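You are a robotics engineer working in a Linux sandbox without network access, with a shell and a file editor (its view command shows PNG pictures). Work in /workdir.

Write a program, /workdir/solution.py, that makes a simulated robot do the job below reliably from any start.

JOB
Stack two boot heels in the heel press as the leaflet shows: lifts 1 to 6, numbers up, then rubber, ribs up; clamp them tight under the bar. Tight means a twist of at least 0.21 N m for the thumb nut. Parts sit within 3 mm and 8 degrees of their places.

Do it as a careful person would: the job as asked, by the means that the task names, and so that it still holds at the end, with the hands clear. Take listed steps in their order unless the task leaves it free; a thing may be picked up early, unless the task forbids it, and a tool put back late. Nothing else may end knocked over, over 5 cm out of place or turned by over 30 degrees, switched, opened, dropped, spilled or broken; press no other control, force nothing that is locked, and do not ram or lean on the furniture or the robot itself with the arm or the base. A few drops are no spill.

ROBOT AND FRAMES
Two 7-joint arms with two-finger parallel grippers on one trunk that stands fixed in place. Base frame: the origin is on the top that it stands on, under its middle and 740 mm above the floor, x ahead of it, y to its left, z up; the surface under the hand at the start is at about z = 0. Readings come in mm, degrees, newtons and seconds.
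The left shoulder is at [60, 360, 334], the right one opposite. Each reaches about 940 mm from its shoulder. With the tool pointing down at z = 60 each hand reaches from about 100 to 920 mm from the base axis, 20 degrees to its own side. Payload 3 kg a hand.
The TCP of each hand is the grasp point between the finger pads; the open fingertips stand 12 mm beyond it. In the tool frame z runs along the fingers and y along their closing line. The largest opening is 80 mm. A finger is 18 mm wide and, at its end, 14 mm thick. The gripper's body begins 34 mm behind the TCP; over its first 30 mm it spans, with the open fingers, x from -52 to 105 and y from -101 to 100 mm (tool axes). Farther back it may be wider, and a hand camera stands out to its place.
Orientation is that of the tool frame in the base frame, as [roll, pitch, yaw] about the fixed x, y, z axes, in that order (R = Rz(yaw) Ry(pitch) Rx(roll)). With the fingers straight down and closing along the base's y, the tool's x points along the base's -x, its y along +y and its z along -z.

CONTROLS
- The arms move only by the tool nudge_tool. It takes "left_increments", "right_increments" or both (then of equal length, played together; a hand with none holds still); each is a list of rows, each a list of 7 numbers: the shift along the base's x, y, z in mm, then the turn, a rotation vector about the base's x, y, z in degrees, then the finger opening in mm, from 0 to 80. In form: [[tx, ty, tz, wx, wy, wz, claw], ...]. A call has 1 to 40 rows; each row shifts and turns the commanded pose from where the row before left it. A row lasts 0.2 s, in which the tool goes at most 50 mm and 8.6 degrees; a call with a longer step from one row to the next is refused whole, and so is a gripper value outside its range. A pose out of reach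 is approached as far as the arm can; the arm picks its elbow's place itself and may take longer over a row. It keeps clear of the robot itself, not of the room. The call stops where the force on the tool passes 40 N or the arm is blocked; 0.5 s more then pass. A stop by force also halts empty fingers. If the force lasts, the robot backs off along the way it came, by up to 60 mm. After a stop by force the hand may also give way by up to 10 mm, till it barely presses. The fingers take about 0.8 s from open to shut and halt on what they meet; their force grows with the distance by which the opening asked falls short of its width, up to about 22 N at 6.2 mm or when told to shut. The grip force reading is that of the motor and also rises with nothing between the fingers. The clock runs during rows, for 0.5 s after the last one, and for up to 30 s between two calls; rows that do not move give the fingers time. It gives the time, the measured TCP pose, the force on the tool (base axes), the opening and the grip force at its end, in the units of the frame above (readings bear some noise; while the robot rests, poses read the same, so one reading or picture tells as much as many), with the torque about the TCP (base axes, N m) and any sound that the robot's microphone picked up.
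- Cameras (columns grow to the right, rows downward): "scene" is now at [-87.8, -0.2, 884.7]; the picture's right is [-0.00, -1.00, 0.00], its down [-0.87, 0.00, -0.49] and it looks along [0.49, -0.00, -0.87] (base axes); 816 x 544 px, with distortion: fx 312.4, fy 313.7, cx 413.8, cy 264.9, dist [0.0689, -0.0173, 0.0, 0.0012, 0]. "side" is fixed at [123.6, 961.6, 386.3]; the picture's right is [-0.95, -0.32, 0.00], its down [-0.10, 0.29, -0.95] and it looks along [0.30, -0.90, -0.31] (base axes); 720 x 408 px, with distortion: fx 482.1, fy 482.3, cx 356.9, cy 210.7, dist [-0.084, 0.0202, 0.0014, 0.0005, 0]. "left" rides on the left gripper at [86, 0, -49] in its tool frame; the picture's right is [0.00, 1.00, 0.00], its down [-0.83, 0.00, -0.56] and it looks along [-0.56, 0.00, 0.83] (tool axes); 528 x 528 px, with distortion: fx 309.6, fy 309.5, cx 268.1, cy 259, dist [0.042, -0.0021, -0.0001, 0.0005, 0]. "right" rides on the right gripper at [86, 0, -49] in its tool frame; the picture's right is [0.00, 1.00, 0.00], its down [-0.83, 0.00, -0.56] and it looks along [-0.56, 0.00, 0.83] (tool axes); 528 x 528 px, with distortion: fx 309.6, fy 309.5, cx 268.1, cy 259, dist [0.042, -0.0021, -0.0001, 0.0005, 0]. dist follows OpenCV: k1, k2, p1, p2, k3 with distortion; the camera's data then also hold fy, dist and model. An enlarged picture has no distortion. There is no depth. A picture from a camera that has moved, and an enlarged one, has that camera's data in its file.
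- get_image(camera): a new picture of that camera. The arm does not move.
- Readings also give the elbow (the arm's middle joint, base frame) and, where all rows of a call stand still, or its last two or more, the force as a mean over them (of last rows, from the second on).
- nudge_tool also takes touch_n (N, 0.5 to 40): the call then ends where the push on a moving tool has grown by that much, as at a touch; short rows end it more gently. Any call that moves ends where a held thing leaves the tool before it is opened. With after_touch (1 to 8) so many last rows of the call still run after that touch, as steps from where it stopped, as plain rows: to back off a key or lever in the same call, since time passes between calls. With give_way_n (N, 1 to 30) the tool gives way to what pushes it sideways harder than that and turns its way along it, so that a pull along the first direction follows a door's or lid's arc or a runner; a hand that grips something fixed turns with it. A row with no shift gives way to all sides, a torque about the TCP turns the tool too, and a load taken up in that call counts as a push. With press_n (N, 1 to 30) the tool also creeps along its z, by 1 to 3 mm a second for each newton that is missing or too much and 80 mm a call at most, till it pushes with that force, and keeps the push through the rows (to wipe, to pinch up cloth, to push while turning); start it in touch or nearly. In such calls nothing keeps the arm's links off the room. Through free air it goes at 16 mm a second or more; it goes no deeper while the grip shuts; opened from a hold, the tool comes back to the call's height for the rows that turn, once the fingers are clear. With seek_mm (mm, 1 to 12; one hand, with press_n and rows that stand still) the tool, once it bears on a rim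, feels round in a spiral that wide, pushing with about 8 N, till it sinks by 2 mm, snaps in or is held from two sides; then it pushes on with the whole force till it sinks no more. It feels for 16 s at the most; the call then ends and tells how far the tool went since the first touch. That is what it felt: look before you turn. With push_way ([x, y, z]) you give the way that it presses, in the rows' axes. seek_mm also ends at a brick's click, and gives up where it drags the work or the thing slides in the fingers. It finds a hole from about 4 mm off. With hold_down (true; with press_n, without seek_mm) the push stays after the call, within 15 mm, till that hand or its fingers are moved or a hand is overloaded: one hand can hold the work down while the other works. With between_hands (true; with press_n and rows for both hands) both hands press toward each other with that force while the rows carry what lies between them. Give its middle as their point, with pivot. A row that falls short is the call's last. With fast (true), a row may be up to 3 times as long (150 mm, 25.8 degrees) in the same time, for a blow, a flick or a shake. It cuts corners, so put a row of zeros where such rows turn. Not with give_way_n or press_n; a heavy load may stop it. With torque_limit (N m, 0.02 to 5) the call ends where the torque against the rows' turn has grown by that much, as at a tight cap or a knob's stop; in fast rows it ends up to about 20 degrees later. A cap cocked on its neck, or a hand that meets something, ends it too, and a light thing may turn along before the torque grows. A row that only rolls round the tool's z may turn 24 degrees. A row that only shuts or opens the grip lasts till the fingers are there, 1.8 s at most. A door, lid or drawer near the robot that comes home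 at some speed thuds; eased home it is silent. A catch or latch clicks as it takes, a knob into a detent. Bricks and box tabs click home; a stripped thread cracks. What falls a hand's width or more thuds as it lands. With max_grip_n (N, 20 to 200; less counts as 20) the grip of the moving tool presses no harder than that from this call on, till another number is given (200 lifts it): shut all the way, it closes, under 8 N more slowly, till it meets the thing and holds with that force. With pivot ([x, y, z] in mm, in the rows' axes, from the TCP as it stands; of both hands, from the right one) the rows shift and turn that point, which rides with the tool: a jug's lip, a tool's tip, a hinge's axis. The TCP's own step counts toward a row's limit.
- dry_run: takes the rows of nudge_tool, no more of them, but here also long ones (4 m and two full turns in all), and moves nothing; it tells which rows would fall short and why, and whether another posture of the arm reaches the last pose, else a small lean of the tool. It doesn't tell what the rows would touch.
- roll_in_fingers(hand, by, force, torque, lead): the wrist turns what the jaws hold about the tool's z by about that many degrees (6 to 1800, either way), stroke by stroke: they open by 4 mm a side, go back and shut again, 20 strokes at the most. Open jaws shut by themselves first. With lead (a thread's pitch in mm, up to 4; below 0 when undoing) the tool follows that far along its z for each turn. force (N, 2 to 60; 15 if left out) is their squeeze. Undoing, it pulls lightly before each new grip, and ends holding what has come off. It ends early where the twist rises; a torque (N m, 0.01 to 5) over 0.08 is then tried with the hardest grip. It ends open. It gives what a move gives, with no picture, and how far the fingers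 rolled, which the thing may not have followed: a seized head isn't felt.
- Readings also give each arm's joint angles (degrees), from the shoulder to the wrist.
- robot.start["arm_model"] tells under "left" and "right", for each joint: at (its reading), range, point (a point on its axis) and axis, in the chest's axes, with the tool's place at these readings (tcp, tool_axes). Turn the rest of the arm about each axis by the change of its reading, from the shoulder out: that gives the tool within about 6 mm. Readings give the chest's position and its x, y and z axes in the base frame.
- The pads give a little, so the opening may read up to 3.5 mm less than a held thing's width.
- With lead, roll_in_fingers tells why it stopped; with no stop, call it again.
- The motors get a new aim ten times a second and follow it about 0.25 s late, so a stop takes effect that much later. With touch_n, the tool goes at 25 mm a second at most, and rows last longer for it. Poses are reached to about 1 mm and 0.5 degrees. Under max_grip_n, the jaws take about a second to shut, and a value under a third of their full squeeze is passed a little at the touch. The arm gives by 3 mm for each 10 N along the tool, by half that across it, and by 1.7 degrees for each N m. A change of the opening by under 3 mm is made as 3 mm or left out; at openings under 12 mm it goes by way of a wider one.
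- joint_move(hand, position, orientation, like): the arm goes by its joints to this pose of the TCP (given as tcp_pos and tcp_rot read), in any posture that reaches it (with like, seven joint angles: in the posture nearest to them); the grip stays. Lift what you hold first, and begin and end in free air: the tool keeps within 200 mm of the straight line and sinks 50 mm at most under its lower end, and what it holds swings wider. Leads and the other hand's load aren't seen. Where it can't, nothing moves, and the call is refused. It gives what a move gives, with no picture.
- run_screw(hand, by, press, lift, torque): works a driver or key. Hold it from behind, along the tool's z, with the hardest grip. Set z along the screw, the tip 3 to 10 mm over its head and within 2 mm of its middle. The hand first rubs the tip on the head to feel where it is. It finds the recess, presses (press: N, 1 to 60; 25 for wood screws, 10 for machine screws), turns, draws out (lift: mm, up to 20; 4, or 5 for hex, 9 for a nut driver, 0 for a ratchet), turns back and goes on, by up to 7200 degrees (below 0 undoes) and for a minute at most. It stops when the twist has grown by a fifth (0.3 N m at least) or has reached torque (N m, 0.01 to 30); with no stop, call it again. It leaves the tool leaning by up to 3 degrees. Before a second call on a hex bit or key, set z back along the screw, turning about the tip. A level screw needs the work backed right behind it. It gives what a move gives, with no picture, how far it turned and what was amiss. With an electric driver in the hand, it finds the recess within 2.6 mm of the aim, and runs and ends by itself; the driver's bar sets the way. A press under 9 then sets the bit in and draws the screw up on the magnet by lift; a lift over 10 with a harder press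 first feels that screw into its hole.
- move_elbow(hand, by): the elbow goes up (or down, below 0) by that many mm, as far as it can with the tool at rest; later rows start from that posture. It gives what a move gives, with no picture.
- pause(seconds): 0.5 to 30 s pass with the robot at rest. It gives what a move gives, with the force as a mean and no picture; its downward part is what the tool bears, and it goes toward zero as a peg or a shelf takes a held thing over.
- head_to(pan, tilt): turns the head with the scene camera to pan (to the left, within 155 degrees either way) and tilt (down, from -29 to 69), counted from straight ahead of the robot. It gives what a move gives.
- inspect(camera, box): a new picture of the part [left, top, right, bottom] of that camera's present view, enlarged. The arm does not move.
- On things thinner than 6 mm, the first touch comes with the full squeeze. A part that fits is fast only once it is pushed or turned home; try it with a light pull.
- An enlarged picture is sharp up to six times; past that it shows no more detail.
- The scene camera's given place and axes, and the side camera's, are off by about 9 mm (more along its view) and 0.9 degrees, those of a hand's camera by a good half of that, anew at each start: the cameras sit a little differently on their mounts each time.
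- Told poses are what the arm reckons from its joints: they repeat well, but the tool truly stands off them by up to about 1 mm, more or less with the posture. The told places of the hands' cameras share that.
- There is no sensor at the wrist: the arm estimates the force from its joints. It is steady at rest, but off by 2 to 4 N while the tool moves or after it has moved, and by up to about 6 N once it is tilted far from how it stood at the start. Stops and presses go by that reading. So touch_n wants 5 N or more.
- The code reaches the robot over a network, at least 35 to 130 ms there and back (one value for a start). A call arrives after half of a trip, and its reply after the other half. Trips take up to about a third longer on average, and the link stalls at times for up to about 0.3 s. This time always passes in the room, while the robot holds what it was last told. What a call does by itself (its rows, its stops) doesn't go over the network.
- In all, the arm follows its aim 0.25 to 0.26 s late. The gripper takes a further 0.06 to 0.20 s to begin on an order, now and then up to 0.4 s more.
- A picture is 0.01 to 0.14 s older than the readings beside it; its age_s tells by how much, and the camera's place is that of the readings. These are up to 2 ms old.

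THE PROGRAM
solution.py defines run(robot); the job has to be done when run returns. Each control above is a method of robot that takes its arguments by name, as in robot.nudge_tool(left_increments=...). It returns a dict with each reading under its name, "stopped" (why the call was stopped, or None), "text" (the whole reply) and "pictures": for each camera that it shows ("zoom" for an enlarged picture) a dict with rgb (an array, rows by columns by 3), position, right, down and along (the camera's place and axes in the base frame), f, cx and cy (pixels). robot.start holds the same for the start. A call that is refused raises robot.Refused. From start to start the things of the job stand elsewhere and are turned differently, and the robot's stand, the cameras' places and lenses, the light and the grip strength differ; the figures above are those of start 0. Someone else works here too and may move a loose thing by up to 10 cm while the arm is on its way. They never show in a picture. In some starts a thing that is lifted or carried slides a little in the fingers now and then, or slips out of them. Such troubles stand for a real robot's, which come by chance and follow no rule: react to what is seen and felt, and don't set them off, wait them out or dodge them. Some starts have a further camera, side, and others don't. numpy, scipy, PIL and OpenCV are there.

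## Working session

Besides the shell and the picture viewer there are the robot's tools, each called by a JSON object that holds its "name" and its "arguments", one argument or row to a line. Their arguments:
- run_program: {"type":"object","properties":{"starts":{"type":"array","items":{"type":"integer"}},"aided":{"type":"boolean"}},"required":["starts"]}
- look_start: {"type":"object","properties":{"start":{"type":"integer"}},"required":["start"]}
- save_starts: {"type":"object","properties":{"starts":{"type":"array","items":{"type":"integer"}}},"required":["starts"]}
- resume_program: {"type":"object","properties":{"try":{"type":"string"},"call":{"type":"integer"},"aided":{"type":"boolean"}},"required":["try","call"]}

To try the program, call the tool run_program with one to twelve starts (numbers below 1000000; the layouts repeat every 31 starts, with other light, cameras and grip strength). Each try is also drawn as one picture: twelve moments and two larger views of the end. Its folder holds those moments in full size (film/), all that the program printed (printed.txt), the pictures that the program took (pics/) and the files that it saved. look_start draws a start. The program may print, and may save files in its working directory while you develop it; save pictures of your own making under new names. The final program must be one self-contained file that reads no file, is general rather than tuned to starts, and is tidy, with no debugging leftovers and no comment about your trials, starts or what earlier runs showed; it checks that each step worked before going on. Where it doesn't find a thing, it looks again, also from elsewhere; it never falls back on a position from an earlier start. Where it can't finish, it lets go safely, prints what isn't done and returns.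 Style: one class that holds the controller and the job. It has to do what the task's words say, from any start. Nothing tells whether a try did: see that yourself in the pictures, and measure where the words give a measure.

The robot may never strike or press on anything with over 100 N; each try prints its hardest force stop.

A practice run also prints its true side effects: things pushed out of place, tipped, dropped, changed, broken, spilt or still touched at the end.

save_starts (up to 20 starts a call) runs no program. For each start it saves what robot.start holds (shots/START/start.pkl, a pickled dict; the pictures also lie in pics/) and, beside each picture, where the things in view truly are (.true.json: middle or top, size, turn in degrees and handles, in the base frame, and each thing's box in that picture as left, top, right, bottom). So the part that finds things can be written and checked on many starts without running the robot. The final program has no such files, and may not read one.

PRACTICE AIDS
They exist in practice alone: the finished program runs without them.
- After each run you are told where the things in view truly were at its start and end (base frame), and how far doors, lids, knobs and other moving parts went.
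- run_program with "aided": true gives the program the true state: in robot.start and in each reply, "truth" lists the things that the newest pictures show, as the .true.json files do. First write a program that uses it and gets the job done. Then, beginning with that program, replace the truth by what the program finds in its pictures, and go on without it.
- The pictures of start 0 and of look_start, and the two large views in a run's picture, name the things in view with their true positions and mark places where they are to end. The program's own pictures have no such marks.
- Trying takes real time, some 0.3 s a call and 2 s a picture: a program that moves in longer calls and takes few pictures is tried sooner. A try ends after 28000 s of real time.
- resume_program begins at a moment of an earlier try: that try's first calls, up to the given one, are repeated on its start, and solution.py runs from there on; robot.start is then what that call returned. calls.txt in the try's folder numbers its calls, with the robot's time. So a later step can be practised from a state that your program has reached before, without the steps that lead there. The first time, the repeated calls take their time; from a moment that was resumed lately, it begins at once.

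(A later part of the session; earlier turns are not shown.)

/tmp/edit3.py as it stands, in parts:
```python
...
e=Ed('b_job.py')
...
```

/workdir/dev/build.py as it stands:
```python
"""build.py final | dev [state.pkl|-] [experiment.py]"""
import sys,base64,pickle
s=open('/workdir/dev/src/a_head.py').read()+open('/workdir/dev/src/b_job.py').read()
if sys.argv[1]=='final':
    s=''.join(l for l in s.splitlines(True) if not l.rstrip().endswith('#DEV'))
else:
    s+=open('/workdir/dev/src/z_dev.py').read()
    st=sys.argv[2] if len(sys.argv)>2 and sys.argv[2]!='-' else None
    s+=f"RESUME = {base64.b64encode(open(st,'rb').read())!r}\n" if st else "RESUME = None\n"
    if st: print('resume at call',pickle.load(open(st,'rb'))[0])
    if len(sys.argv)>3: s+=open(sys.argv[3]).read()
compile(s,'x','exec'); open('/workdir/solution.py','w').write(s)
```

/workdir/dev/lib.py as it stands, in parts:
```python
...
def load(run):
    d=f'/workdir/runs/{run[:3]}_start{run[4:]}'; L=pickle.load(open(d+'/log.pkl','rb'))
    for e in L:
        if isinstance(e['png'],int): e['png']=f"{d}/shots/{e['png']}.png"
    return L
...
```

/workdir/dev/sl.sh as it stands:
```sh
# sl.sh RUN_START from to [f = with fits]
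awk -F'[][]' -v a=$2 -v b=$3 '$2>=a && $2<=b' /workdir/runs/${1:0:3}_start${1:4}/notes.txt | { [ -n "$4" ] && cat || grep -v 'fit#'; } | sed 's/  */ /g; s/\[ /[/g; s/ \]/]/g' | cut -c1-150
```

```bash
cd /workdir/dev; bash sl.sh 063_212 86 92 f; echo; bash sl.sh 063_218 74 80 f; echo; bash sl.sh 063_217 546 560; echo;  bash sl.sh 063_219 624 636
```

```text
[86] joint l t160 [223.2 -63.4 133.] q [36 11 25 140 36 45 46] [-1. 0. 1. 0. -0. -0. 0.] F [1. 0.6 2.7] w 80.00 
[87] nudge l t162 [182.9 -72.9 61.4] q [40 22 27 140 39 32 44] F [-1.1 1.1 2.6] w 62.00 
[88] fit#28 lift 2 at [156.9 -77.2 0.1] d [-0.5 -0.5 0.1 0. -0. 0.2] seen 1.00 match 0.98 holes 1.00
[88] face lift 2 26.592585
[89] nudge l t163 [168. -73.9 36.4] q [41 26 28 140 40 28 43] F [0.3 0.8 0.8] w 62.00 
[90] nudge l t165 [156.5 -77.6 16.5] q [42 30 28 139 41 24 42] F [0.4 0.1 3.2] w 62.00 
[91] nudge l t167 [156.6 -77.5 16.4] q [42 30 28 139 41 24 42] F [0.6 0.3 2.1] w 0.00 
[91] TROUBLE the fingers did not close on the lift 2
[92] nudge l t168 [156.6 -77.5 16.4] q [42 30 28 139 41 24 42] F [0.6 0.4 2.] w 5.90 

[74] joint l t149 [208.7 587.2 133.] q [38 74 -87 146 51 99 -54] [-0. -4. 0. 0. -2. -3. 2.] F [-1. 1.3 0.4] w 80.10 
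[75] nudge l t151 [170.5 540. 61.4] q [43 75 -74 155 64 92 -54] F [-0.2 -0.9 1.5] w 68.90 
[76] fit#24 lift 1 at [148.4 510.3 0.2] d [-0.9 0.7 0.2 -0. -0. 1.5] seen 1.00 match 0.97 holes 0.96
[76] face lift 1 22.222166
[77] nudge l t152 [158.9 523.8 36.6] q [43 74 -69 157 68 89 -55] F [0.3 -1.7 2.5] w 68.90 
[78] nudge l t155 [147.9 510.4 15.4] q [44 74 -64 158 73 87 -55] F [-1.6 0. 0.1] w 68.90 
[79] nudge l t156 [147.9 510.4 15.3] q [44 74 -64 158 73 87 -55] F [-1.6 0. 0.4] w 0.00 
[79] TROUBLE the fingers did not close on the lift 1
[80] nudge l t157 [147.9 510.4 15.3] q [44 74 -64 158 73 87 -55] F [-1.6 -0.1 0.2] w 5.90 

[546] nudge r t952 [212. 0.6 88.3] q [48 6 18 157 -6 17 -31] F [1.1 1.3 0.] w 36.50 
[547] nudge r t953 [210.9 0.5 88.5] q [48 6 18 157 -6 17 -31] F [-2.2 0.9 0.8] w 28.50 
[548] nudge r t955 [210.9 0.5 88.4] q [51 6 15 158 -5 17 -5] F [-3.5 3.6 -0.4] w 28.50 
[549] nudge r t956 [210.9 0.4 88.3] q [51 6 15 158 -5 17 -5] F [1. 1.4 -0.7] w 36.50 
[549] twist 1 27 0.06 1.44 
[550] nudge r t958 [211.9 0.3 88.] q [47 6 18 157 -7 17 -31] F [0. 1.6 0.3] w 36.50 
[551] nudge r t959 [210.5 0.1 88.3] q [47 6 18 158 -6 17 -31] F [-4.1 0.7 1.9] w 28.50 
[552] nudge r t961 [210.3 0.1 88.2] q [51 6 15 158 -5 16 -1] F [-2.3 -0.6 0.5] w 28.50 
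[553] nudge r t962 [211.4 0.5 88.1] q [51 6 15 158 -5 17 -2] F [0.4 -0.2 0.3] w 36.50 
[553] twist 1 30 -0.09 1.34 
[554] nudge r t964 [211.4 0.6 87.9] q [46 6 19 157 -7 17 -30] F [1.7 0.5 0.3] w 36.50 
[555] nudge r t965 [210. 0.2 87.9] q [46 6 19 158 -6 17 -31] F [2.1 0. -0.4] w 28.50 stopped in row 1 (right hand): the force on the tool passed its l
[556] nudge r t967 [210. 0.2 87.7] q [51 6 15 158 -4 16 12] F [-0.4 1.1 0.2] w 28.50 
[557] nudge r t968 [210. 0.1 87.7] q [51 6 15 158 -4 16 12] F [0.2 1.2 -0.5] w 36.50 
[557] twist 1 44 0.00 1.18 
[558] nudge r t970 [210. 0.2 134.5] q [51 -3 17 158 3 25 7] F [0.4 0.3 -0.5] w 36.50 
[559] joint r t979 [236.4 195.2 134.5] q [71 22 1 120 -1 37 -189] [-1. -0. 1. 0. -1. -0. 1.] F [0.8 -1.1 -0.7] w 36.50 
[560] nudge r t980 [236.4 195.1 134.5] q [71 22 1 120 -1 37 -189] F [0.8 -1.1 -0.8] w 36.50 

[624] nudge r t1120 [275.8 199.9 88.1] q [86 31 -17 116 16 35 81] F [0.9 -0.8 1.1] w 36.60 
[624] twist -1 120 -0.02 3.42 
[625] nut [-0.34 -0.45 -0.41] 3.42
[626] nudge r t1125 [279.1 198.6 88.4] q [63 30 6 116 -5 34 -25] F [-0.4 -1.1 -0.7] w 36.60 
[627] nudge r t1126 [276.6 198.3 88.1] q [63 30 6 116 -5 34 -25] F [-3.5 -2.4 1.] w 28.60 
[628] nudge r t1130 [275.6 200. 87.8] q [86 31 -16 116 15 35 81] F [-5.7 4.9 1.3] w 28.60 
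[629] nudge r t1131 [275.6 200. 87.7] q [86 31 -16 116 15 35 82] F [0.1 -0.9 1.2] w 36.60 
[629] twist -1 120 0.01 3.00 
[630] nudge r t1136 [279.5 197.9 88.3] q [62 30 6 116 -5 34 -25] F [-0.1 -1.4 1.6] w 36.60 
[631] nudge r t1137 [277. 197.9 88.2] q [62 30 6 116 -5 34 -25] F [-3.6 -1.3 1.2] w 28.60 
[632] nudge r t1141 [275.1 200.6 87.9] q [85 31 -16 116 14 35 82] F [-6.1 5. 0.6] w 28.60 
[633] nudge r t1142 [275.1 200.6 87.9] q [85 31 -16 116 14 35 82] F [-6.1 4.9 0.6] w 28.60 
[633] TROUBLE the right hand did not get there (out of reach)
[634] nudge r t1144 [275.1 200.6 87.8] q [85 31 -16 116 14 35 82] F [-0.4 -0.4 0.6] w 35.60 
[635] nudge r t1145 [278.8 198.6 134.9] q [86 26 -18 116 12 40 84] F [-0.1 -1.3 -0.7] w 35.60 
[636] nudge r t1146 [278.8 198.5 134.9] q [86 26 -18 116 12 40 84] F [-0.1 -1.3 -0.7] w 35.60 
```

{"name": "run_program", "arguments": {
  "starts": [224,225,226,227,228,229,230,231,232,233,234,235]
}}

```text
start 224: the program ran to its end; ended at 1761 s after 978 calls; force stops 0; side effects: none; picture: runs/064_start224/film.png
truly, at the start (base frame, mm): heel press middle [239.0, 292.0, 44.0], turned -93.0 degrees; heel lift middle [459.0, 13.0, 4.0], turned -92.0 degrees; heel lift middle [220.0, 115.0, 4.0], turned -105.0 degrees; heel lift middle [352.0, 466.0, 4.0], turned -96.0 degrees; heel lift middle [185.0, 2.0, 4.0], turned -78.0 degrees; heel lift middle [438.0, 602.0, 4.0], turned -100.0 degrees; heel lift middle [319.0, 115.0, 4.0], turned -84.0 degrees; heel lift middle [256.0, 490.0, 4.0], turned -94.0 degrees; heel lift middle [473.0, 191.0, 4.0], turned -99.0 degrees; heel lift middle [340.0, 618.0, 4.0], turned -86.0 degrees; heel lift middle [433.0, 466.0, 4.0], turned -84.0 degrees; heel lift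 middle [459.0, 107.0, 4.0], turned -88.0 degrees; rubber top piece middle [466.0, 366.0, 3.0], turned -94.0 degrees; rubber top piece middle [371.0, 37.0, 3.0], turned -127.0 degrees; clamp bar middle [346.0, 295.0, 6.0], turned -99.0 degrees; thumb nut middle [438.0, 279.0, 7.0], turned -95.0 degrees
truly, at the end (base frame, mm): heel press middle [238.0, 291.0, 44.0], turned -93.0 degrees; heel lift middle [245.0, 333.0, 17.0], turned -93.0 degrees; heel lift middle [241.0, 249.0, 17.0], turned -92.0 degrees; heel lift middle [240.0, 249.0, 24.0], turned -92.0 degrees; heel lift middle [243.0, 333.0, 24.0], turned -93.0 degrees; heel lift middle [238.0, 249.0, 31.0], turned -92.0 degrees; heel lift middle [242.0, 333.0, 31.0], turned -93.0 degrees; heel lift middle [237.0, 249.0, 38.0], turned -92.0 degrees; heel lift middle [241.0, 334.0, 38.0], turned -93.0 degrees; heel lift middle [235.0, 249.0, 45.0], turned -93.0 degrees; heel lift middle [239.0, 334.0, 45.0], turned -93.0 degrees; heel lift middle [238.0, 333.0, 52.0], turned -92.0 degrees; heel lift middle [234.0, 249.0, 52.0], turned -93.0 degrees; rubber top piece middle [236.0, 333.0, 58.0], turned -93.0 degrees; rubber top piece middle [233.0, 249.0, 58.0], turned -93.0 degrees; clamp bar middle [233.0, 291.0, 67.0], turned -93.0 degrees
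Trying again: the lift 2 slipped out of the fingers.
Trying again: the left hand did not get there (out of reach).
Both heels are stacked and clamped; the nuts took 0.47 and 0.41 N m.
placed 17
calls 978 pictures 163 real 2849 cpu 134 MB 280

start 225: the program ran to its end; ended at 1354 s after 770 calls; force stops 0; side effects: none; picture: runs/064_start225/film.png
truly, at the start (base frame, mm): heel press middle [228.0, 109.0, 44.0], turned -94.0 degrees; heel lift middle [205.0, 377.0, 4.0], turned -120.0 degrees; heel lift middle [436.0, -220.0, 4.0], turned -57.0 degrees; heel lift middle [184.0, -93.0, 4.0], turned -68.0 degrees; heel lift middle [348.0, 289.0, 4.0], turned -99.0 degrees; heel lift middle [229.0, -194.0, 4.0], turned -111.0 degrees; heel lift middle [457.0, 411.0, 4.0], turned -119.0 degrees; heel lift middle [327.0, -84.0, 4.0], turned -108.0 degrees; heel lift middle [252.0, 280.0, 4.0], turned -90.0 degrees; heel lift middle [451.0, 13.0, 4.0], turned -109.0 degrees; heel lift middle [307.0, 418.0, 4.0], turned -81.0 degrees; heel lift middle [457.0, 299.0, 4.0], turned -87.0 degrees; heel lift middle [460.0, -91.0, 4.0], turned -79.0 degrees; rubber top piece middle [452.0, 234.0, 3.0], turned -100.0 degrees; rubber top piece middle [328.0, -182.0, 3.0], turned -79.0 degrees; clamp bar middle [363.0, 78.0, 6.0], turned -90.0 degrees
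truly, at the end (base frame, mm): heel press middle [229.0, 109.0, 44.0], turned -92.0 degrees; heel lift middle [236.0, 151.0, 17.0], turned -92.0 degrees; heel lift middle [233.0, 67.0, 17.0], turned -93.0 degrees; heel lift middle [231.0, 67.0, 24.0], turned -92.0 degrees; heel lift middle [235.0, 151.0, 24.0], turned -92.0 degrees; heel lift middle [229.0, 67.0, 31.0], turned -92.0 degrees; heel lift middle [232.0, 152.0, 31.0], turned -93.0 degrees; heel lift middle [228.0, 67.0, 38.0], turned -92.0 degrees; heel lift middle [231.0, 152.0, 38.0], turned -92.0 degrees; heel lift middle [226.0, 67.0, 45.0], turned -92.0 degrees; heel lift middle [230.0, 152.0, 45.0], turned -92.0 degrees; heel lift middle [229.0, 151.0, 52.0], turned -93.0 degrees; heel lift middle [225.0, 67.0, 52.0], turned -92.0 degrees; rubber top piece middle [227.0, 151.0, 58.0], turned -92.0 degrees; rubber top piece middle [223.0, 67.0, 58.0], turned -94.0 degrees; clamp bar middle [224.0, 109.0, 67.0], turned -92.0 degrees
Both heels are stacked and clamped; the nuts took 0.43 and 0.52 N m.
placed 17
calls 770 pictures 136 real 2123 cpu 80 MB 249

start 226: the program ran to its end; ended at 2340 s after 1388 calls; force stops 0; side effects: none; picture: runs/064_start226/film.png
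truly, at the start (base frame, mm): heel press middle [257.0, 297.0, 44.0], turned -76.0 degrees; heel lift middle [147.0, 517.0, 4.0], turned -114.0 degrees; heel lift middle [415.0, 35.0, 4.0], turned -115.0 degrees; heel lift middle [125.0, 195.0, 4.0], turned -83.0 degrees; heel lift middle [327.0, 487.0, 4.0], turned -87.0 degrees; heel lift middle [126.0, 37.0, 4.0], turned -65.0 degrees; heel lift middle [476.0, 560.0, 4.0], turned -119.0 degrees; heel lift middle [238.0, 97.0, 4.0], turned -95.0 degrees; heel lift middle [250.0, 501.0, 4.0], turned -83.0 degrees; heel lift middle [461.0, 211.0, 4.0], turned -99.0 degrees; heel lift middle [284.0, 606.0, 4.0], turned -106.0 degrees; heel lift middle [472.0, 461.0, 4.0], turned -93.0 degrees; heel lift middle [440.0, 131.0, 4.0], turned -72.0 degrees; rubber top piece middle [446.0, 352.0, 3.0], turned -99.0 degrees; rubber top piece middle [269.0, 10.0, 3.0], turned -88.0 degrees; clamp bar middle [374.0, 317.0, 6.0], turned -93.0 degrees
truly, at the end (base frame, mm): heel press middle [256.0, 297.0, 44.0], turned -78.0 degrees; heel lift middle [252.0, 339.0, 17.0], turned -78.0 degrees; heel lift middle [270.0, 256.0, 17.0], turned -78.0 degrees; heel lift middle [268.0, 257.0, 24.0], turned -77.0 degrees; heel lift middle [250.0, 339.0, 24.0], turned -78.0 degrees; heel lift middle [267.0, 256.0, 31.0], turned -77.0 degrees; heel lift middle [249.0, 339.0, 31.0], turned -78.0 degrees; heel lift middle [265.0, 257.0, 38.0], turned -77.0 degrees; heel lift middle [247.0, 339.0, 38.0], turned -78.0 degrees; heel lift middle [264.0, 256.0, 45.0], turned -77.0 degrees; heel lift middle [246.0, 338.0, 45.0], turned -78.0 degrees; heel lift middle [245.0, 337.0, 52.0], turned -77.0 degrees; heel lift middle [263.0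, 256.0, 52.0], turned -77.0 degrees; rubber top piece middle [244.0, 337.0, 58.0], turned -77.0 degrees; rubber top piece middle [262.0, 255.0, 58.0], turned -77.0 degrees; clamp bar middle [251.0, 295.0, 67.0], turned -78.0 degrees
Trying again: the lift 1 does not lie as it did.
Both heels are stacked and clamped; the nuts took 0.29 and 0.26 N m.
placed 17
calls 1388 pictures 196 real 3640 cpu 135 MB 269

start 227: the program ran to its end; ended at 1740 s after 981 calls; force stops 0; side effects: none; picture: runs/064_start227/film.png
truly, at the start (base frame, mm): heel press middle [244.0, 401.0, 44.0], turned -101.0 degrees; heel lift middle [169.0, 694.0, 4.0], turned -125.0 degrees; heel lift middle [471.0, 150.0, 4.0], turned -86.0 degrees; heel lift middle [208.0, 233.0, 4.0], turned -95.0 degrees; heel lift middle [330.0, 601.0, 4.0], turned -93.0 degrees; heel lift middle [210.0, 152.0, 4.0], turned -112.0 degrees; heel lift middle [457.0, 665.0, 4.0], turned -105.0 degrees; heel lift middle [322.0, 198.0, 4.0], turned -88.0 degrees; heel lift middle [192.0, 574.0, 4.0], turned -89.0 degrees; heel lift middle [458.0, 313.0, 4.0], turned -93.0 degrees; heel lift middle [279.0, 708.0, 4.0], turned -49.0 degrees; heel lift middle [482.0, 556.0, 4.0], turned -72.0 degrees; heel lift middle [466.0, 238.0, 4.0], turned -74.0 degrees; rubber top piece middle [482.0, 486.0, 3.0], turned -83.0 degrees; rubber top piece middle [343.0, 103.0, 3.0], turned -70.0 degrees; clamp bar middle [362.0, 382.0, 6.0], turned -94.0 degrees
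truly, at the end (base frame, mm): heel press middle [242.0, 403.0, 44.0], turned -100.0 degrees; heel lift middle [253.0, 443.0, 17.0], turned -100.0 degrees; heel lift middle [240.0, 360.0, 17.0], turned -100.0 degrees; heel lift middle [238.0, 360.0, 24.0], turned -100.0 degrees; heel lift middle [252.0, 444.0, 24.0], turned -99.0 degrees; heel lift middle [236.0, 360.0, 31.0], turned -100.0 degrees; heel lift middle [250.0, 444.0, 31.0], turned -100.0 degrees; heel lift middle [235.0, 361.0, 38.0], turned -100.0 degrees; heel lift middle [249.0, 444.0, 38.0], turned -100.0 degrees; heel lift middle [234.0, 362.0, 45.0], turned -99.0 degrees; heel lift middle [248.0, 445.0, 45.0], turned -100.0 degrees; heel lift middle [246.0, 444.0, 52.0], turned -100.0 degrees; heel lift middle [233.0, 362.0, 52.0], turned -99.0 degrees; rubber top piece middle [245.0, 445.0, 58.0], turned -100.0 degrees; rubber top piece middle [231.0, 362.0, 58.0], turned -99.0 degrees; clamp bar middle [237.0, 403.0, 67.0], turned 80.0 degrees
Trying again: the left hand did not get there (out of reach).
Both heels are stacked and clamped; the nuts took 0.50 and 0.66 N m.
placed 17
calls 981 pictures 160 real 2709 cpu 145 MB 274

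start 228: the program ran to its end; ended at 1465 s after 826 calls; force stops 0; side effects: none; picture: runs/064_start228/film.png
truly, at the start (base frame, mm): heel press middle [198.0, 67.0, 44.0], turned -89.0 degrees; heel lift middle [70.0, 208.0, 4.0], turned -96.0 degrees; heel lift middle [407.0, -250.0, 4.0], turned -100.0 degrees; heel lift middle [91.0, -99.0, 4.0], turned -58.0 degrees; heel lift middle [296.0, 230.0, 4.0], turned -89.0 degrees; heel lift middle [191.0, -269.0, 4.0], turned -66.0 degrees; heel lift middle [412.0, 313.0, 4.0], turned -77.0 degrees; heel lift middle [252.0, -131.0, 4.0], turned -83.0 degrees; heel lift middle [155.0, 246.0, 4.0], turned -108.0 degrees; heel lift middle [385.0, -12.0, 4.0], turned -80.0 degrees; heel lift middle [259.0, 358.0, 4.0], turned -116.0 degrees; heel lift middle [413.0, 229.0, 4.0], turned -113.0 degrees; heel lift middle [353.0, -152.0, 4.0], turned -111.0 degrees; rubber top piece middle [434.0, 142.0, 3.0], turned -80.0 degrees; rubber top piece middle [281.0, -232.0, 3.0], turned -99.0 degrees; clamp bar middle [308.0, 67.0, 6.0], turned -94.0 degrees
truly, at the end (base frame, mm): heel press middle [197.0, 68.0, 44.0], turned -89.0 degrees; heel lift middle [201.0, 110.0, 17.0], turned -89.0 degrees; heel lift middle [203.0, 26.0, 17.0], turned -89.0 degrees; heel lift middle [202.0, 26.0, 24.0], turned -89.0 degrees; heel lift middle [199.0, 110.0, 24.0], turned -89.0 degrees; heel lift middle [200.0, 26.0, 31.0], turned -88.0 degrees; heel lift middle [198.0, 110.0, 31.0], turned -89.0 degrees; heel lift middle [198.0, 26.0, 38.0], turned -88.0 degrees; heel lift middle [196.0, 110.0, 38.0], turned -90.0 degrees; heel lift middle [197.0, 26.0, 45.0], turned -88.0 degrees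; heel lift middle [195.0, 110.0, 45.0], turned -89.0 degrees; heel lift middle [194.0, 110.0, 52.0], turned -89.0 degrees; heel lift middle [195.0, 26.0, 52.0], turned -88.0 degrees; rubber top piece middle [192.0, 110.0, 58.0], turned -88.0 degrees; rubber top piece middle [194.0, 25.0, 58.0], turned -89.0 degrees; clamp bar middle [191.0, 67.0, 67.0], turned -89.0 degrees
Both heels are stacked and clamped; the nuts took 0.46 and 0.46 N m.
placed 17
calls 826 pictures 148 real 2474 cpu 103 MB 245

start 229: the program ran to its end; ended at 1488 s after 825 calls; force stops 0; side effects: none; picture: runs/064_start229/film.png
truly, at the start (base frame, mm): heel press middle [261.0, 97.0, 44.0], turned -88.0 degrees; heel lift middle [178.0, 403.0, 4.0], turned -74.0 degrees; heel lift middle [496.0, -181.0, 4.0], turned -121.0 degrees; heel lift middle [225.0, -72.0, 4.0], turned -106.0 degrees; heel lift middle [347.0, 283.0, 4.0], turned -65.0 degrees; heel lift middle [114.0, -113.0, 4.0], turned -62.0 degrees; heel lift middle [473.0, 387.0, 4.0], turned -85.0 degrees; heel lift middle [321.0, -65.0, 4.0], turned -84.0 degrees; heel lift middle [148.0, 239.0, 4.0], turned -97.0 degrees; heel lift middle [452.0, 0.0, 4.0], turned -128.0 degrees; heel lift middle [257.0, 314.0, 4.0], turned -79.0 degrees; heel lift middle [475.0, 279.0, 4.0], turned -108.0 degrees; heel lift middle [416.0, -80.0, 4.0], turned -100.0 degrees; rubber top piece middle [422.0, 187.0, 3.0], turned -95.0 degrees; rubber top piece middle [242.0, -188.0, 3.0], turned -64.0 degrees; clamp bar middle [346.0, 97.0, 6.0], turned -90.0 degrees
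truly, at the end (base frame, mm): heel press middle [260.0, 98.0, 44.0], turned -88.0 degrees; heel lift middle [264.0, 140.0, 17.0], turned -88.0 degrees; heel lift middle [267.0, 56.0, 17.0], turned -88.0 degrees; heel lift middle [266.0, 55.0, 24.0], turned -88.0 degrees; heel lift middle [262.0, 140.0, 24.0], turned -88.0 degrees; heel lift middle [263.0, 56.0, 31.0], turned -88.0 degrees; heel lift middle [260.0, 140.0, 31.0], turned -88.0 degrees; heel lift middle [262.0, 56.0, 38.0], turned -88.0 degrees; heel lift middle [259.0, 139.0, 38.0], turned -88.0 degrees; heel lift middle [261.0, 56.0, 45.0], turned -88.0 degrees; heel lift middle [258.0, 140.0, 45.0], turned -88.0 degrees; heel lift middle [257.0, 140.0, 52.0], turned -88.0 degrees; heel lift middle [260.0, 55.0, 52.0], turned -88.0 degrees; rubber top piece middle [255.0, 139.0, 58.0], turned -88.0 degrees; rubber top piece middle [258.0, 55.0, 58.0], turned -88.0 degrees; clamp bar middle [255.0, 97.0, 67.0], turned -88.0 degrees
Both heels are stacked and clamped; the nuts took 0.34 and 0.35 N m.
placed 17
calls 825 pictures 145 real 2375 cpu 97 MB 246

start 230: the program ran to its end; ended at 1512 s after 891 calls; force stops 0; side effects: none; picture: runs/064_start230/film.png
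truly, at the start (base frame, mm): heel press middle [246.0, 100.0, 44.0], turned -97.0 degrees; heel lift middle [182.0, 394.0, 4.0], turned -115.0 degrees; heel lift middle [448.0, -214.0, 4.0], turned -121.0 degrees; heel lift middle [143.0, -77.0, 4.0], turned -69.0 degrees; heel lift middle [348.0, 276.0, 4.0], turned -86.0 degrees; heel lift middle [243.0, -163.0, 4.0], turned -93.0 degrees; heel lift middle [461.0, 410.0, 4.0], turned -106.0 degrees; heel lift middle [320.0, -86.0, 4.0], turned -76.0 degrees; heel lift middle [138.0, 179.0, 4.0], turned -101.0 degrees; heel lift middle [466.0, 11.0, 4.0], turned -112.0 degrees; heel lift middle [306.0, 389.0, 4.0], turned -112.0 degrees; heel lift middle [452.0, 266.0, 4.0], turned -103.0 degrees; heel lift middle [395.0, -85.0, 4.0], turned -89.0 degrees; rubber top piece middle [427.0, 169.0, 3.0], turned -95.0 degrees; rubber top piece middle [319.0, -208.0, 3.0], turned -129.0 degrees; clamp bar middle [346.0, 84.0, 6.0], turned -93.0 degrees
truly, at the end (base frame, mm): heel press middle [243.0, 100.0, 44.0], turned -97.0 degrees; heel lift middle [253.0, 140.0, 17.0], turned -98.0 degrees; heel lift middle [242.0, 57.0, 17.0], turned -97.0 degrees; heel lift middle [241.0, 58.0, 24.0], turned -97.0 degrees; heel lift middle [252.0, 141.0, 24.0], turned -97.0 degrees; heel lift middle [239.0, 58.0, 31.0], turned -97.0 degrees; heel lift middle [250.0, 141.0, 31.0], turned -97.0 degrees; heel lift middle [238.0, 59.0, 38.0], turned -97.0 degrees; heel lift middle [248.0, 142.0, 38.0], turned -97.0 degrees; heel lift middle [236.0, 59.0, 45.0], turned -97.0 degrees; heel lift middle [247.0, 142.0, 45.0], turned -97.0 degrees; heel lift middle [246.0, 142.0, 52.0], turned -97.0 degrees; heel lift middle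 [235.0, 59.0, 52.0], turned -97.0 degrees; rubber top piece middle [245.0, 142.0, 58.0], turned -97.0 degrees; rubber top piece middle [234.0, 59.0, 58.0], turned -97.0 degrees; clamp bar middle [238.0, 101.0, 67.0], turned -97.0 degrees
Trying again: the lift 3 slipped out of the fingers.
Both heels are stacked and clamped; the nuts took 0.34 and 0.41 N m.
placed 17
calls 891 pictures 158 real 2649 cpu 118 MB 268

start 231: the program ran to its end; ended at 1374 s after 775 calls; force stops 1, the hardest at 40 N; side effects: none; picture: runs/064_start231/film.png
truly, at the start (base frame, mm): heel press middle [220.0, 89.0, 44.0], turned -89.0 degrees; heel lift middle [204.0, 376.0, 4.0], turned -56.0 degrees; heel lift middle [522.0, -76.0, 4.0], turned -85.0 degrees; heel lift middle [222.0, -95.0, 4.0], turned -90.0 degrees; heel lift middle [359.0, 290.0, 4.0], turned -87.0 degrees; heel lift middle [139.0, -85.0, 4.0], turned -119.0 degrees; heel lift middle [463.0, 381.0, 4.0], turned -113.0 degrees; heel lift middle [321.0, -82.0, 4.0], turned -96.0 degrees; heel lift middle [177.0, 255.0, 4.0], turned -95.0 degrees; heel lift middle [430.0, 3.0, 4.0], turned -103.0 degrees; heel lift middle [254.0, 286.0, 4.0], turned -115.0 degrees; heel lift middle [481.0, 272.0, 4.0], turned -88.0 degrees; heel lift middle [415.0, -145.0, 4.0], turned -100.0 degrees; rubber top piece middle [474.0, 149.0, 3.0], turned -79.0 degrees; rubber top piece middle [295.0, -179.0, 3.0], turned -92.0 degrees; clamp bar middle [349.0, 112.0, 6.0], turned -85.0 degrees
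truly, at the end (base frame, mm): heel press middle [217.0, 87.0, 44.0], turned -89.0 degrees; heel lift middle [221.0, 130.0, 17.0], turned -88.0 degrees; heel lift middle [223.0, 45.0, 17.0], turned -88.0 degrees; heel lift middle [222.0, 45.0, 24.0], turned -88.0 degrees; heel lift middle [220.0, 130.0, 24.0], turned -88.0 degrees; heel lift middle [220.0, 45.0, 31.0], turned -88.0 degrees; heel lift middle [218.0, 130.0, 31.0], turned -88.0 degrees; heel lift middle [218.0, 45.0, 38.0], turned -88.0 degrees; heel lift middle [217.0, 129.0, 38.0], turned -88.0 degrees; heel lift middle [217.0, 45.0, 45.0], turned -88.0 degrees; heel lift middle [215.0, 130.0, 45.0], turned -88.0 degrees; heel lift middle [214.0, 129.0, 52.0], turned -88.0 degrees; heel lift middle [216.0, 45.0, 52.0], turned -88.0 degrees; rubber top piece middle [213.0, 129.0, 58.0], turned -88.0 degrees; rubber top piece middle [214.0, 45.0, 58.0], turned -89.0 degrees; clamp bar middle [212.0, 87.0, 67.0], turned 91.0 degrees
Both heels are stacked and clamped; the nuts took 0.39 and 0.37 N m.
placed 17
calls 775 pictures 141 real 2328 cpu 92 MB 245

start 232: the program ran to its end; ended at 1449 s after 823 calls; force stops 0; side effects: none; picture: runs/064_start232/film.png
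truly, at the start (base frame, mm): heel press middle [223.0, 104.0, 44.0], turned -97.0 degrees; heel lift middle [170.0, 295.0, 4.0], turned -88.0 degrees; heel lift middle [361.0, -249.0, 4.0], turned -109.0 degrees; heel lift middle [166.0, -100.0, 4.0], turned -65.0 degrees; heel lift middle [353.0, 271.0, 4.0], turned -99.0 degrees; heel lift middle [251.0, -205.0, 4.0], turned -64.0 degrees; heel lift middle [422.0, 418.0, 4.0], turned -88.0 degrees; heel lift middle [272.0, -86.0, 4.0], turned -72.0 degrees; heel lift middle [249.0, 285.0, 4.0], turned -94.0 degrees; heel lift middle [428.0, -13.0, 4.0], turned -85.0 degrees; heel lift middle [303.0, 410.0, 4.0], turned -87.0 degrees; heel lift middle [464.0, 292.0, 4.0], turned -108.0 degrees; heel lift middle [485.0, -90.0, 4.0], turned -79.0 degrees; rubber top piece middle [446.0, 213.0, 3.0], turned -93.0 degrees; rubber top piece middle [359.0, -71.0, 3.0], turned -90.0 degrees; clamp bar middle [352.0, 102.0, 6.0], turned -89.0 degrees
truly, at the end (base frame, mm): heel press middle [222.0, 104.0, 44.0], turned -98.0 degrees; heel lift middle [233.0, 145.0, 17.0], turned -98.0 degrees; heel lift middle [221.0, 62.0, 17.0], turned -98.0 degrees; heel lift middle [220.0, 62.0, 24.0], turned -98.0 degrees; heel lift middle [231.0, 146.0, 24.0], turned -98.0 degrees; heel lift middle [217.0, 62.0, 31.0], turned -98.0 degrees; heel lift middle [229.0, 145.0, 31.0], turned -98.0 degrees; heel lift middle [216.0, 63.0, 38.0], turned -98.0 degrees; heel lift middle [227.0, 146.0, 38.0], turned -98.0 degrees; heel lift middle [215.0, 63.0, 45.0], turned -98.0 degrees; heel lift middle [226.0, 146.0, 45.0], turned -98.0 degrees; heel lift middle [225.0, 146.0, 52.0], turned -98.0 degrees; heel lift middle [214.0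, 63.0, 52.0], turned -98.0 degrees; rubber top piece middle [224.0, 146.0, 58.0], turned -98.0 degrees; rubber top piece middle [213.0, 63.0, 58.0], turned -98.0 degrees; clamp bar middle [217.0, 104.0, 67.0], turned 82.0 degrees
Trying again: the lift 3 slipped out of the fingers.
Both heels are stacked and clamped; the nuts took 0.38 and 0.40 N m.
placed 17
calls 823 pictures 155 real 2382 cpu 104 MB 268

start 233: the program ran to its end; ended at 1571 s after 884 calls; force stops 0; side effects: none; picture: runs/064_start233/film.png
truly, at the start (base frame, mm): heel press middle [257.0, 98.0, 44.0], turned -82.0 degrees; heel lift middle [213.0, 363.0, 4.0], turned -64.0 degrees; heel lift middle [350.0, -252.0, 4.0], turned -68.0 degrees; heel lift middle [161.0, -94.0, 4.0], turned -79.0 degrees; heel lift middle [353.0, 281.0, 4.0], turned -92.0 degrees; heel lift middle [223.0, -173.0, 4.0], turned -102.0 degrees; heel lift middle [434.0, 348.0, 4.0], turned -90.0 degrees; heel lift middle [284.0, -77.0, 4.0], turned -93.0 degrees; heel lift middle [133.0, 224.0, 4.0], turned -110.0 degrees; heel lift middle [464.0, 12.0, 4.0], turned -89.0 degrees; heel lift middle [327.0, 354.0, 4.0], turned -99.0 degrees; heel lift middle [462.0, 254.0, 4.0], turned -122.0 degrees; heel lift middle [445.0, -58.0, 4.0], turned -105.0 degrees; rubber top piece middle [463.0, 176.0, 3.0], turned -93.0 degrees; rubber top piece middle [373.0, -90.0, 3.0], turned -87.0 degrees; clamp bar middle [371.0, 102.0, 6.0], turned -86.0 degrees
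truly, at the end (base frame, mm): heel press middle [255.0, 99.0, 44.0], turned -82.0 degrees; heel lift middle [254.0, 141.0, 17.0], turned -82.0 degrees; heel lift middle [266.0, 58.0, 17.0], turned -82.0 degrees; heel lift middle [264.0, 58.0, 24.0], turned -82.0 degrees; heel lift middle [253.0, 141.0, 24.0], turned -82.0 degrees; heel lift middle [263.0, 58.0, 31.0], turned -82.0 degrees; heel lift middle [251.0, 141.0, 31.0], turned -82.0 degrees; heel lift middle [261.0, 57.0, 38.0], turned -82.0 degrees; heel lift middle [249.0, 141.0, 38.0], turned -82.0 degrees; heel lift middle [259.0, 57.0, 45.0], turned -82.0 degrees; heel lift middle [248.0, 140.0, 45.0], turned -82.0 degrees; heel lift middle [247.0, 140.0, 52.0], turned -82.0 degrees; heel lift middle [259.0, 57.0, 52.0], turned -82.0 degrees; rubber top piece middle [245.0, 140.0, 58.0], turned -82.0 degrees; rubber top piece middle [257.0, 56.0, 58.0], turned -82.0 degrees; clamp bar middle [250.0, 97.0, 67.0], turned -82.0 degrees
Trying again: the lift 3 or the press has shifted.
Both heels are stacked and clamped; the nuts took 0.42 and 0.37 N m.
placed 17
calls 884 pictures 162 real 2535 cpu 107 MB 269

start 234: the program ran to its end; ended at 1947 s after 1168 calls; force stops 0; side effects: none; picture: runs/064_start234/film.png
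truly, at the start (base frame, mm): heel press middle [221.0, 312.0, 44.0], turned -103.0 degrees; heel lift middle [140.0, 550.0, 4.0], turned -99.0 degrees; heel lift middle [468.0, 31.0, 4.0], turned -82.0 degrees; heel lift middle [224.0, 104.0, 4.0], turned -93.0 degrees; heel lift middle [338.0, 482.0, 4.0], turned -90.0 degrees; heel lift middle [257.0, -11.0, 4.0], turned -73.0 degrees; heel lift middle [433.0, 558.0, 4.0], turned -101.0 degrees; heel lift middle [349.0, 120.0, 4.0], turned -98.0 degrees; heel lift middle [244.0, 514.0, 4.0], turned -60.0 degrees; heel lift middle [485.0, 228.0, 4.0], turned -108.0 degrees; heel lift middle [332.0, 602.0, 4.0], turned -114.0 degrees; heel lift middle [448.0, 456.0, 4.0], turned -105.0 degrees; heel lift middle [461.0, 120.0, 4.0], turned -82.0 degrees; rubber top piece middle [499.0, 356.0, 3.0], turned -86.0 degrees; rubber top piece middle [340.0, -2.0, 3.0], turned -117.0 degrees; clamp bar middle [341.0, 279.0, 6.0], turned -83.0 degrees
truly, at the end (base frame, mm): heel press middle [231.0, 293.0, 44.0], turned -94.0 degrees; heel lift middle [239.0, 335.0, 17.0], turned -94.0 degrees; heel lift middle [233.0, 251.0, 17.0], turned -94.0 degrees; heel lift middle [231.0, 251.0, 24.0], turned -94.0 degrees; heel lift middle [237.0, 335.0, 24.0], turned -94.0 degrees; heel lift middle [230.0, 251.0, 31.0], turned -94.0 degrees; heel lift middle [236.0, 335.0, 31.0], turned -94.0 degrees; heel lift middle [229.0, 251.0, 38.0], turned -94.0 degrees; heel lift middle [234.0, 335.0, 38.0], turned -94.0 degrees; heel lift middle [227.0, 251.0, 45.0], turned -95.0 degrees; heel lift middle [233.0, 335.0, 45.0], turned -94.0 degrees; heel lift middle [232.0, 335.0, 52.0], turned -94.0 degrees; heel lift middle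 [226.0, 251.0, 52.0], turned -94.0 degrees; rubber top piece middle [231.0, 336.0, 58.0], turned -94.0 degrees; rubber top piece middle [224.0, 251.0, 58.0], turned -93.0 degrees; clamp bar middle [226.0, 293.0, 67.0], turned -94.0 degrees
Trying again: the lift 5 does not lie as it did.
Trying again: the bar slipped out of the fingers.
Trying again: the right hand did not get there (out of reach).
Trying again: the left hand did not get there (out of reach).
Both heels are stacked and clamped; the nuts took 0.41 and 0.48 N m.
placed 17
calls 1168 pictures 194 real 2874 cpu 148 MB 272

start 235: the program ran to its end; ended at 1526 s after 871 calls; force stops 0; side effects: none; picture: runs/064_start235/film.png
truly, at the start (base frame, mm): heel press middle [223.0, 91.0, 44.0], turned -93.0 degrees; heel lift middle [245.0, 374.0, 4.0], turned -76.0 degrees; heel lift middle [463.0, -208.0, 4.0], turned -69.0 degrees; heel lift middle [247.0, -90.0, 4.0], turned -81.0 degrees; heel lift middle [334.0, 285.0, 4.0], turned -98.0 degrees; heel lift middle [229.0, -199.0, 4.0], turned -89.0 degrees; heel lift middle [462.0, 365.0, 4.0], turned -88.0 degrees; heel lift middle [334.0, -48.0, 4.0], turned -98.0 degrees; heel lift middle [212.0, 264.0, 4.0], turned -72.0 degrees; heel lift middle [423.0, 9.0, 4.0], turned -111.0 degrees; heel lift middle [376.0, 367.0, 4.0], turned -109.0 degrees; heel lift middle [486.0, 284.0, 4.0], turned -55.0 degrees; heel lift middle [438.0, -88.0, 4.0], turned -95.0 degrees; rubber top piece middle [474.0, 184.0, 3.0], turned -67.0 degrees; rubber top piece middle [381.0, -201.0, 3.0], turned -73.0 degrees; clamp bar middle [344.0, 115.0, 6.0], turned -94.0 degrees
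truly, at the end (base frame, mm): heel press middle [222.0, 91.0, 44.0], turned -92.0 degrees; heel lift middle [229.0, 133.0, 17.0], turned -92.0 degrees; heel lift middle [226.0, 49.0, 17.0], turned -92.0 degrees; heel lift middle [224.0, 49.0, 24.0], turned -92.0 degrees; heel lift middle [227.0, 133.0, 24.0], turned -92.0 degrees; heel lift middle [222.0, 49.0, 31.0], turned -92.0 degrees; heel lift middle [225.0, 134.0, 31.0], turned -92.0 degrees; heel lift middle [221.0, 50.0, 38.0], turned -92.0 degrees; heel lift middle [223.0, 133.0, 38.0], turned -92.0 degrees; heel lift middle [219.0, 50.0, 45.0], turned -92.0 degrees; heel lift middle [222.0, 134.0, 45.0], turned -92.0 degrees; heel lift middle [221.0, 134.0, 52.0], turned -92.0 degrees; heel lift middle [218.0, 50.0, 52.0], turned -92.0 degrees; rubber top piece middle [220.0, 134.0, 58.0], turned -92.0 degrees; rubber top piece middle [217.0, 50.0, 58.0], turned -92.0 degrees; clamp bar middle [217.0, 92.0, 67.0], turned -92.0 degrees
Both heels are stacked and clamped; the nuts took 0.33 and 0.28 N m.
placed 17
calls 871 pictures 146 real 2629 cpu 93 MB 248
```

```bash
cd /workdir/dev; for s in 224 227 234; do grep -B4 "TROUBLE the .* did not get" /workdir/runs/064_start$s/notes.txt | grep -v 'fit#' | sed 's/  */ /g' | cut -c1-130; echo; done; grep -B3 -A1 "passed its" /workdir/runs/064_start231/notes.txt | sed 's/  */ /g' | cut -c1-150; for side in 1 -1; do grep " twist $side " /workdir/runs/064_start226/notes.txt | tail -42 | awk '{printf "%s%s ", $5, ($7=="SLID"?"s":"")}'; echo; done; grep " twist " /workdir/runs/064_start226/notes.txt | tail -1
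```

```text
[891] nudge l t1622 [237.2 390.7 91.5] q [-42 -4 20 169 21 56 6] F [ 2.9 -0.4 -2.4] w 36.00 
[892] nudge l t1623 [237.5 390.4 91.5] q [-42 -4 20 169 21 56 6] F [ 4.5 -2.2 -2.2] w 29.10 
[893] nudge l t1625 [241.5 391.2 92. ] q [-36 -2 25 166 5 57 0] F [12.4 -3.9 -2.1] w 28.80 
[894] nudge l t1626 [241.5 391.1 92. ] q [-36 -2 25 166 5 57 0] F [12.4 -4. -2. ] w 28.80 
[894] TROUBLE the left hand did not get there (out of reach)

[941] nudge l t1685 [252.7 499.5 91.6] q [-53 2 4 160 24 57 10] F [ 0.7 -1.2 1.2] w 36.30 
[942] nudge l t1686 [253. 499.5 91.6] q [-53 2 4 160 24 57 10] F [2.3 0.7 0.8] w 28.50 
[943] nudge l t1687 [256.1 503.2 92. ] q [-48 5 7 156 7 60 5] F [6.1 7.3 1.2] w 28.50 
[944] nudge l t1688 [256. 503.2 92. ] q [-48 5 7 156 7 60 5] F [6.3 7. 1.1] w 28.50 
[944] TROUBLE the left hand did not get there (out of reach)

[1116] nudge r t1873 [235.3 389.5 91.2] q [59 66 17 56 28 68 69] F [ 0.2 1. -1. ] w 36.20 
[1117] nudge r t1874 [235.4 390. 91.2] q [59 66 17 56 28 68 69] F [ 1. 3.4 -0.3] w 28.50 
[1118] nudge r t1876 [231.7 391.9 90.9] q [58 56 18 78 40 42 76] F [-2.9 11.8 0.5] w 29.00 
[1119] nudge r t1877 [231.7 391.9 90.9] q [58 56 18 78 40 42 76] F [-3. 9.9 0.5] w 28.80 
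[1119] TROUBLE the right hand did not get there (out of reach)
--
[1132] nudge l t1897 [233.8 391. 91.1] q [-26 -4 3 170 19 56 6] F [ 1.6 -1.6 4.3] w 36.50 
[1133] nudge l t1898 [233.9 390.9 91.2] q [-26 -4 3 170 19 56 6] F [ 1.5 -2.7 4.7] w 28.50 
[1134] nudge l t1900 [237.4 391.9 92. ] q [-21 -2 8 167 5 57 1] F [ 9.6 -0.4 3.9] w 28.50 
[1135] nudge l t1901 [237.4 391.9 92. ] q [-21 -2 8 167 5 57 1] F [ 9.7 -0.9 4.6] w 28.50 
[1135] TROUBLE the left hand did not get there (out of reach)

[499] nudge r t898 [215.3 -11.2 87.5] q [ 35 6 28 159 -10 16 8] F [ 0.9 0.7 -0.8] w 36.70 
[499] twist 1 26 0.06 1.42 
[500] nudge r t899 [215.4 -11.1 87.8] q [ 32 6 32 159 -11 16 -17] F [-1.5 0.5 -0.5] w 36.70 
[501] nudge r t900 [214.4 -11.1 88.2] q [ 32 6 32 159 -11 16 -17] F [ 0.7 0.1 -1.8] w 28.60 stopped in row 1 (right hand): the force on the tool passe
[502] nudge r t902 [214.2 -11. 88.1] q [ 37 6 27 159 -9 16 20] F [ 0.1 0.8 -0.2] w 28.60 
0.01s -0.11s 0.08 0.20 0.00 0.08 0.07 0.09 0.05 0.04 0.27 0.12 0.22 0.02s 0.07 0.25 0.02 0.07 0.10 0.26 0.29 0.18 0.08 0.03 0.10 0.04s 0.07 0.05 0.03s 0.08s 0.01s 0.10 0.00 0.05 0.11 0.14 0.01s 0.17 0.24 0.15 0.15 0.22 
0.26 0.03s 0.13 0.10 0.11 0.13 -0.02s 0.06 0.07 0.02 -0.04 0.02 0.00 0.04 0.00s 0.08 -0.06s 0.05s -0.07s 0.04s 0.01s 0.21 0.12s 0.10 -0.06 0.05s -0.02s 0.15 0.00s 0.25 0.11 0.13 0.03s 0.06 -0.09 0.16 0.18 0.10s 0.21 0.03 -0.06s 0.16 
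[1386] twist -1 30 0.16 -5.95 
```

```bash
cd /workdir/dev; python3 - <<'EOF'
import glob,pickle,numpy as np,re
for d in sorted(glob.glob('/workdir/runs/06[34]*')):
    L=pickle.load(open(d+'/log.pkl','rb'))
    g=[max(e['state'][h+'_grasp_force'] for e in L) for h in('left','right')]
    tw={1:[], -1:[]}; free=[]
    for l in open(d+'/notes.txt'):
        w=l.split()
        if len(w)>5 and w[1]=='twist':
            (free if float(w[5])>2.2 else tw[int(w[2])]).append(float(w[4]))
    print(d[-3:],np.round(g),'free %.2f+-%.2f max %.2f'%(np.mean(free),np.std(free),max(free)),*[f"| n{len(v)} top "+' '.join('%.2f'%x for x in sorted(v)[::-1][:5]) for v in tw.values()])
EOF
grep " strokes " /workdir/runs/064_start226/notes.txt | sed 's/  */ /g' | tail -4
```

```text
212 [30. 30.] free 0.02+-0.06 max 0.24 | n32 top 0.34 0.29 0.29 0.27 0.11 | n35 top 0.32 0.31 0.26 0.23 0.21
213 [28. 29.] free 0.02+-0.06 max 0.20 | n31 top 0.40 0.34 0.25 0.25 0.23 | n26 top 0.36 0.36 0.32 0.31 0.29
214 [40. 39.] free 0.00+-0.02 max 0.04 | n24 top 0.40 0.28 0.28 0.26 0.19 | n23 top 0.37 0.36 0.35 0.32 0.31
215 [43. 42.] free -0.02+-0.04 max 0.06 | n21 top 0.58 0.46 0.28 0.27 0.17 | n21 top 0.65 0.41 0.36 0.33 0.24
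216 [26. 26.] free -0.00+-0.05 max 0.11 | n42 top 0.41 0.35 0.30 0.27 0.24 | n38 top 0.41 0.39 0.35 0.27 0.24
217 [28. 28.] free -0.05+-0.11 max 0.09 | n34 top 0.43 0.35 0.34 0.27 0.25 | n35 top 0.34 0.33 0.33 0.30 0.26
218 [31. 32.] free 0.02+-0.06 max 0.14 | n42 top 0.34 0.30 0.29 0.28 0.24 | n39 top 0.48 0.43 0.32 0.32 0.31
219 [38. 39.] free 0.00+-0.02 max 0.06 | n21 top 0.49 0.42 0.32 0.29 0.11 | n22 top 0.50 0.46 0.39 0.38 0.30
220 [24. 24.] free 0.01+-0.03 max 0.10 | n46 top 0.29 0.28 0.27 0.26 0.22 | n40 top 0.38 0.37 0.34 0.32 0.31
221 [45. 45.] free 0.01+-0.06 max 0.17 | n25 top 0.45 0.45 0.44 0.36 0.20 | n25 top 0.65 0.51 0.30 0.29 0.27
222 [38. 39.] free 0.00+-0.04 max 0.11 | n22 top 0.60 0.48 0.36 0.29 0.12 | n24 top 0.57 0.33 0.29 0.26 0.24
223 [25. 26.] free 0.00+-0.07 max 0.20 | n36 top 0.40 0.36 0.26 0.23 0.21 | n35 top 0.36 0.31 0.31 0.26 0.24
224 [30. 30.] free 0.01+-0.03 max 0.11 | n21 top 0.47 0.42 0.29 0.28 0.13 | n27 top 0.41 0.36 0.35 0.33 0.31
225 [32. 33.] free 0.01+-0.06 max 0.16 | n25 top 0.43 0.35 0.31 0.24 0.18 | n23 top 0.52 0.38 0.35 0.34 0.29
226 [21. 22.] free -0.00+-0.04 max 0.06 | n67 top 0.29 0.27 0.26 0.25 0.24 | n68 top 0.26 0.26 0.25 0.23 0.21
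227 [44. 44.] free 0.00+-0.05 max 0.13 | n21 top 0.50 0.37 0.36 0.34 0.18 | n27 top 0.66 0.58 0.56 0.44 0.25
228 [39. 40.] free 0.01+-0.02 max 0.08 | n27 top 0.46 0.42 0.41 0.27 0.21 | n22 top 0.46 0.35 0.29 0.26 0.23
229 [23. 22.] free 0.01+-0.03 max 0.15 | n23 top 0.34 0.32 0.29 0.29 0.20 | n30 top 0.35 0.31 0.25 0.25 0.24
230 [23. 24.] free -0.00+-0.10 max 0.18 | n33 top 0.34 0.30 0.24 0.24 0.22 | n30 top 0.41 0.32 0.30 0.24 0.24
231 [37. 38.] free 0.00+-0.02 max 0.06 | n23 top 0.39 0.31 0.31 0.27 0.11 | n24 top 0.37 0.34 0.31 0.28 0.24
232 [31. 32.] free -0.00+-0.03 max 0.06 | n23 top 0.38 0.37 0.32 0.27 0.22 | n22 top 0.40 0.28 0.28 0.28 0.26
233 [29. 29.] free 0.00+-0.03 max 0.07 | n30 top 0.42 0.38 0.33 0.32 0.20 | n26 top 0.37 0.36 0.31 0.30 0.29
234 [41. 41.] free 0.02+-0.04 max 0.11 | n28 top 0.41 0.33 0.29 0.28 0.23 | n29 top 0.48 0.48 0.44 0.39 0.34
235 [28. 29.] free 0.01+-0.04 max 0.11 | n30 top 0.33 0.29 0.28 0.27 0.23 | n38 top 0.28 0.28 0.28 0.27 0.22
[1231] strokes 1 right 2.30 120 120 [0. 0. 0.]
[1266] strokes -1 left 10.33 60 60 [ 0. 42. 0.]
[1305] strokes 1 right 2.30 120 120 [0. 0. 0.]
[1349] strokes -1 left 10.32 60 60 [ 0. 42. 0.]
```

```bash
cd /workdir/dev; cp -r src src_bak9; python3 build.py final; cd /workdir; diff dev/final_061.py solution.py; grep -n -i "DEV\|say(\|checkpoint\|ASIDE(\|open(\|pickle\|truth\|start [0-9]\|trial\b\|earlier" solution.py; grep -n "#" solution.py | grep -v -- "-----"; grep -c "^class " solution.py; awk 'length>118' solution.py | wc -l
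```

```text
1245,1246c1245,1248
<     def convincing(found, seen=0.3, holes=0.55):
<         least = {"bar": 0.4, "nut": 0.6, "rubber": 0.65 - found.holes / 8}.get(found.kind, 0.75)
---
>     def convincing(found, seen=0.3, holes=0.55, shaded=False):
>         """Whether a fit shows its thing. Edges are faint on some things, and in the hand's shade."""
>         faint = {"bar": 0.4, "nut": 0.6, "rubber": 0.65 - found.holes / 8}
>         least = faint.get(found.kind, 0.6 if shaded else 0.75)
1509c1511
<             if height() <= low_enough and self.convincing(found, holes=0):
---
>             if height() <= low_enough and self.convincing(found, holes=0, shaded=True):
1709c1711,1712
<         """Screws the nuts down by turns, as one alone would tip the bar, till both are tight."""
---
>         """Screws the nuts down by turns, as one alone would tip the bar, till both are tight. Gives
>         the greatest twist that each took."""
1714,1715c1717,1719
<                 return
<         if min(max(stroke.twist for stroke in seat.strokes) for seat in nuts) < TIGHT:
---
>                 break
>         twists = [max(stroke.twist for stroke in seat.strokes) for seat in nuts]
>         if min(twists) < TIGHT:
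1716a1721
>         return twists
1775,1776c1780,1781
<             self.tighten(self.seats[-2:])
<             print("Both heels are stacked and clamped.")
---
>             first, second = self.tighten(self.seats[-2:])
>             print(f"Both heels are stacked and clamped; the nuts took {first:.2f} and {second:.2f} N m.")
563:CRUISE = 135.0                      # height of the TCP between places
564:ROOM = 7.0                          # by how much open fingers are wider than a part
565:PITCH, NUT_RUN = 1.25, 8.0          # of the studs' thread; from its start down to the bar
566:NUT_FREE = 1.2                      # down to this height over the bar a nut turns freely
567:TIGHT = 0.21                        # N m
568:LYING = (3, 3, 0, 0, 0, 4)          # how far off a guess may be, for a thing flat on the table
570:MEETING = pose((400, 0, 380))       # where one hand takes a part from the other
1508:                self.seek(hand, 4)          # it can hang on the shoulders under the studs' threads
1
0
```

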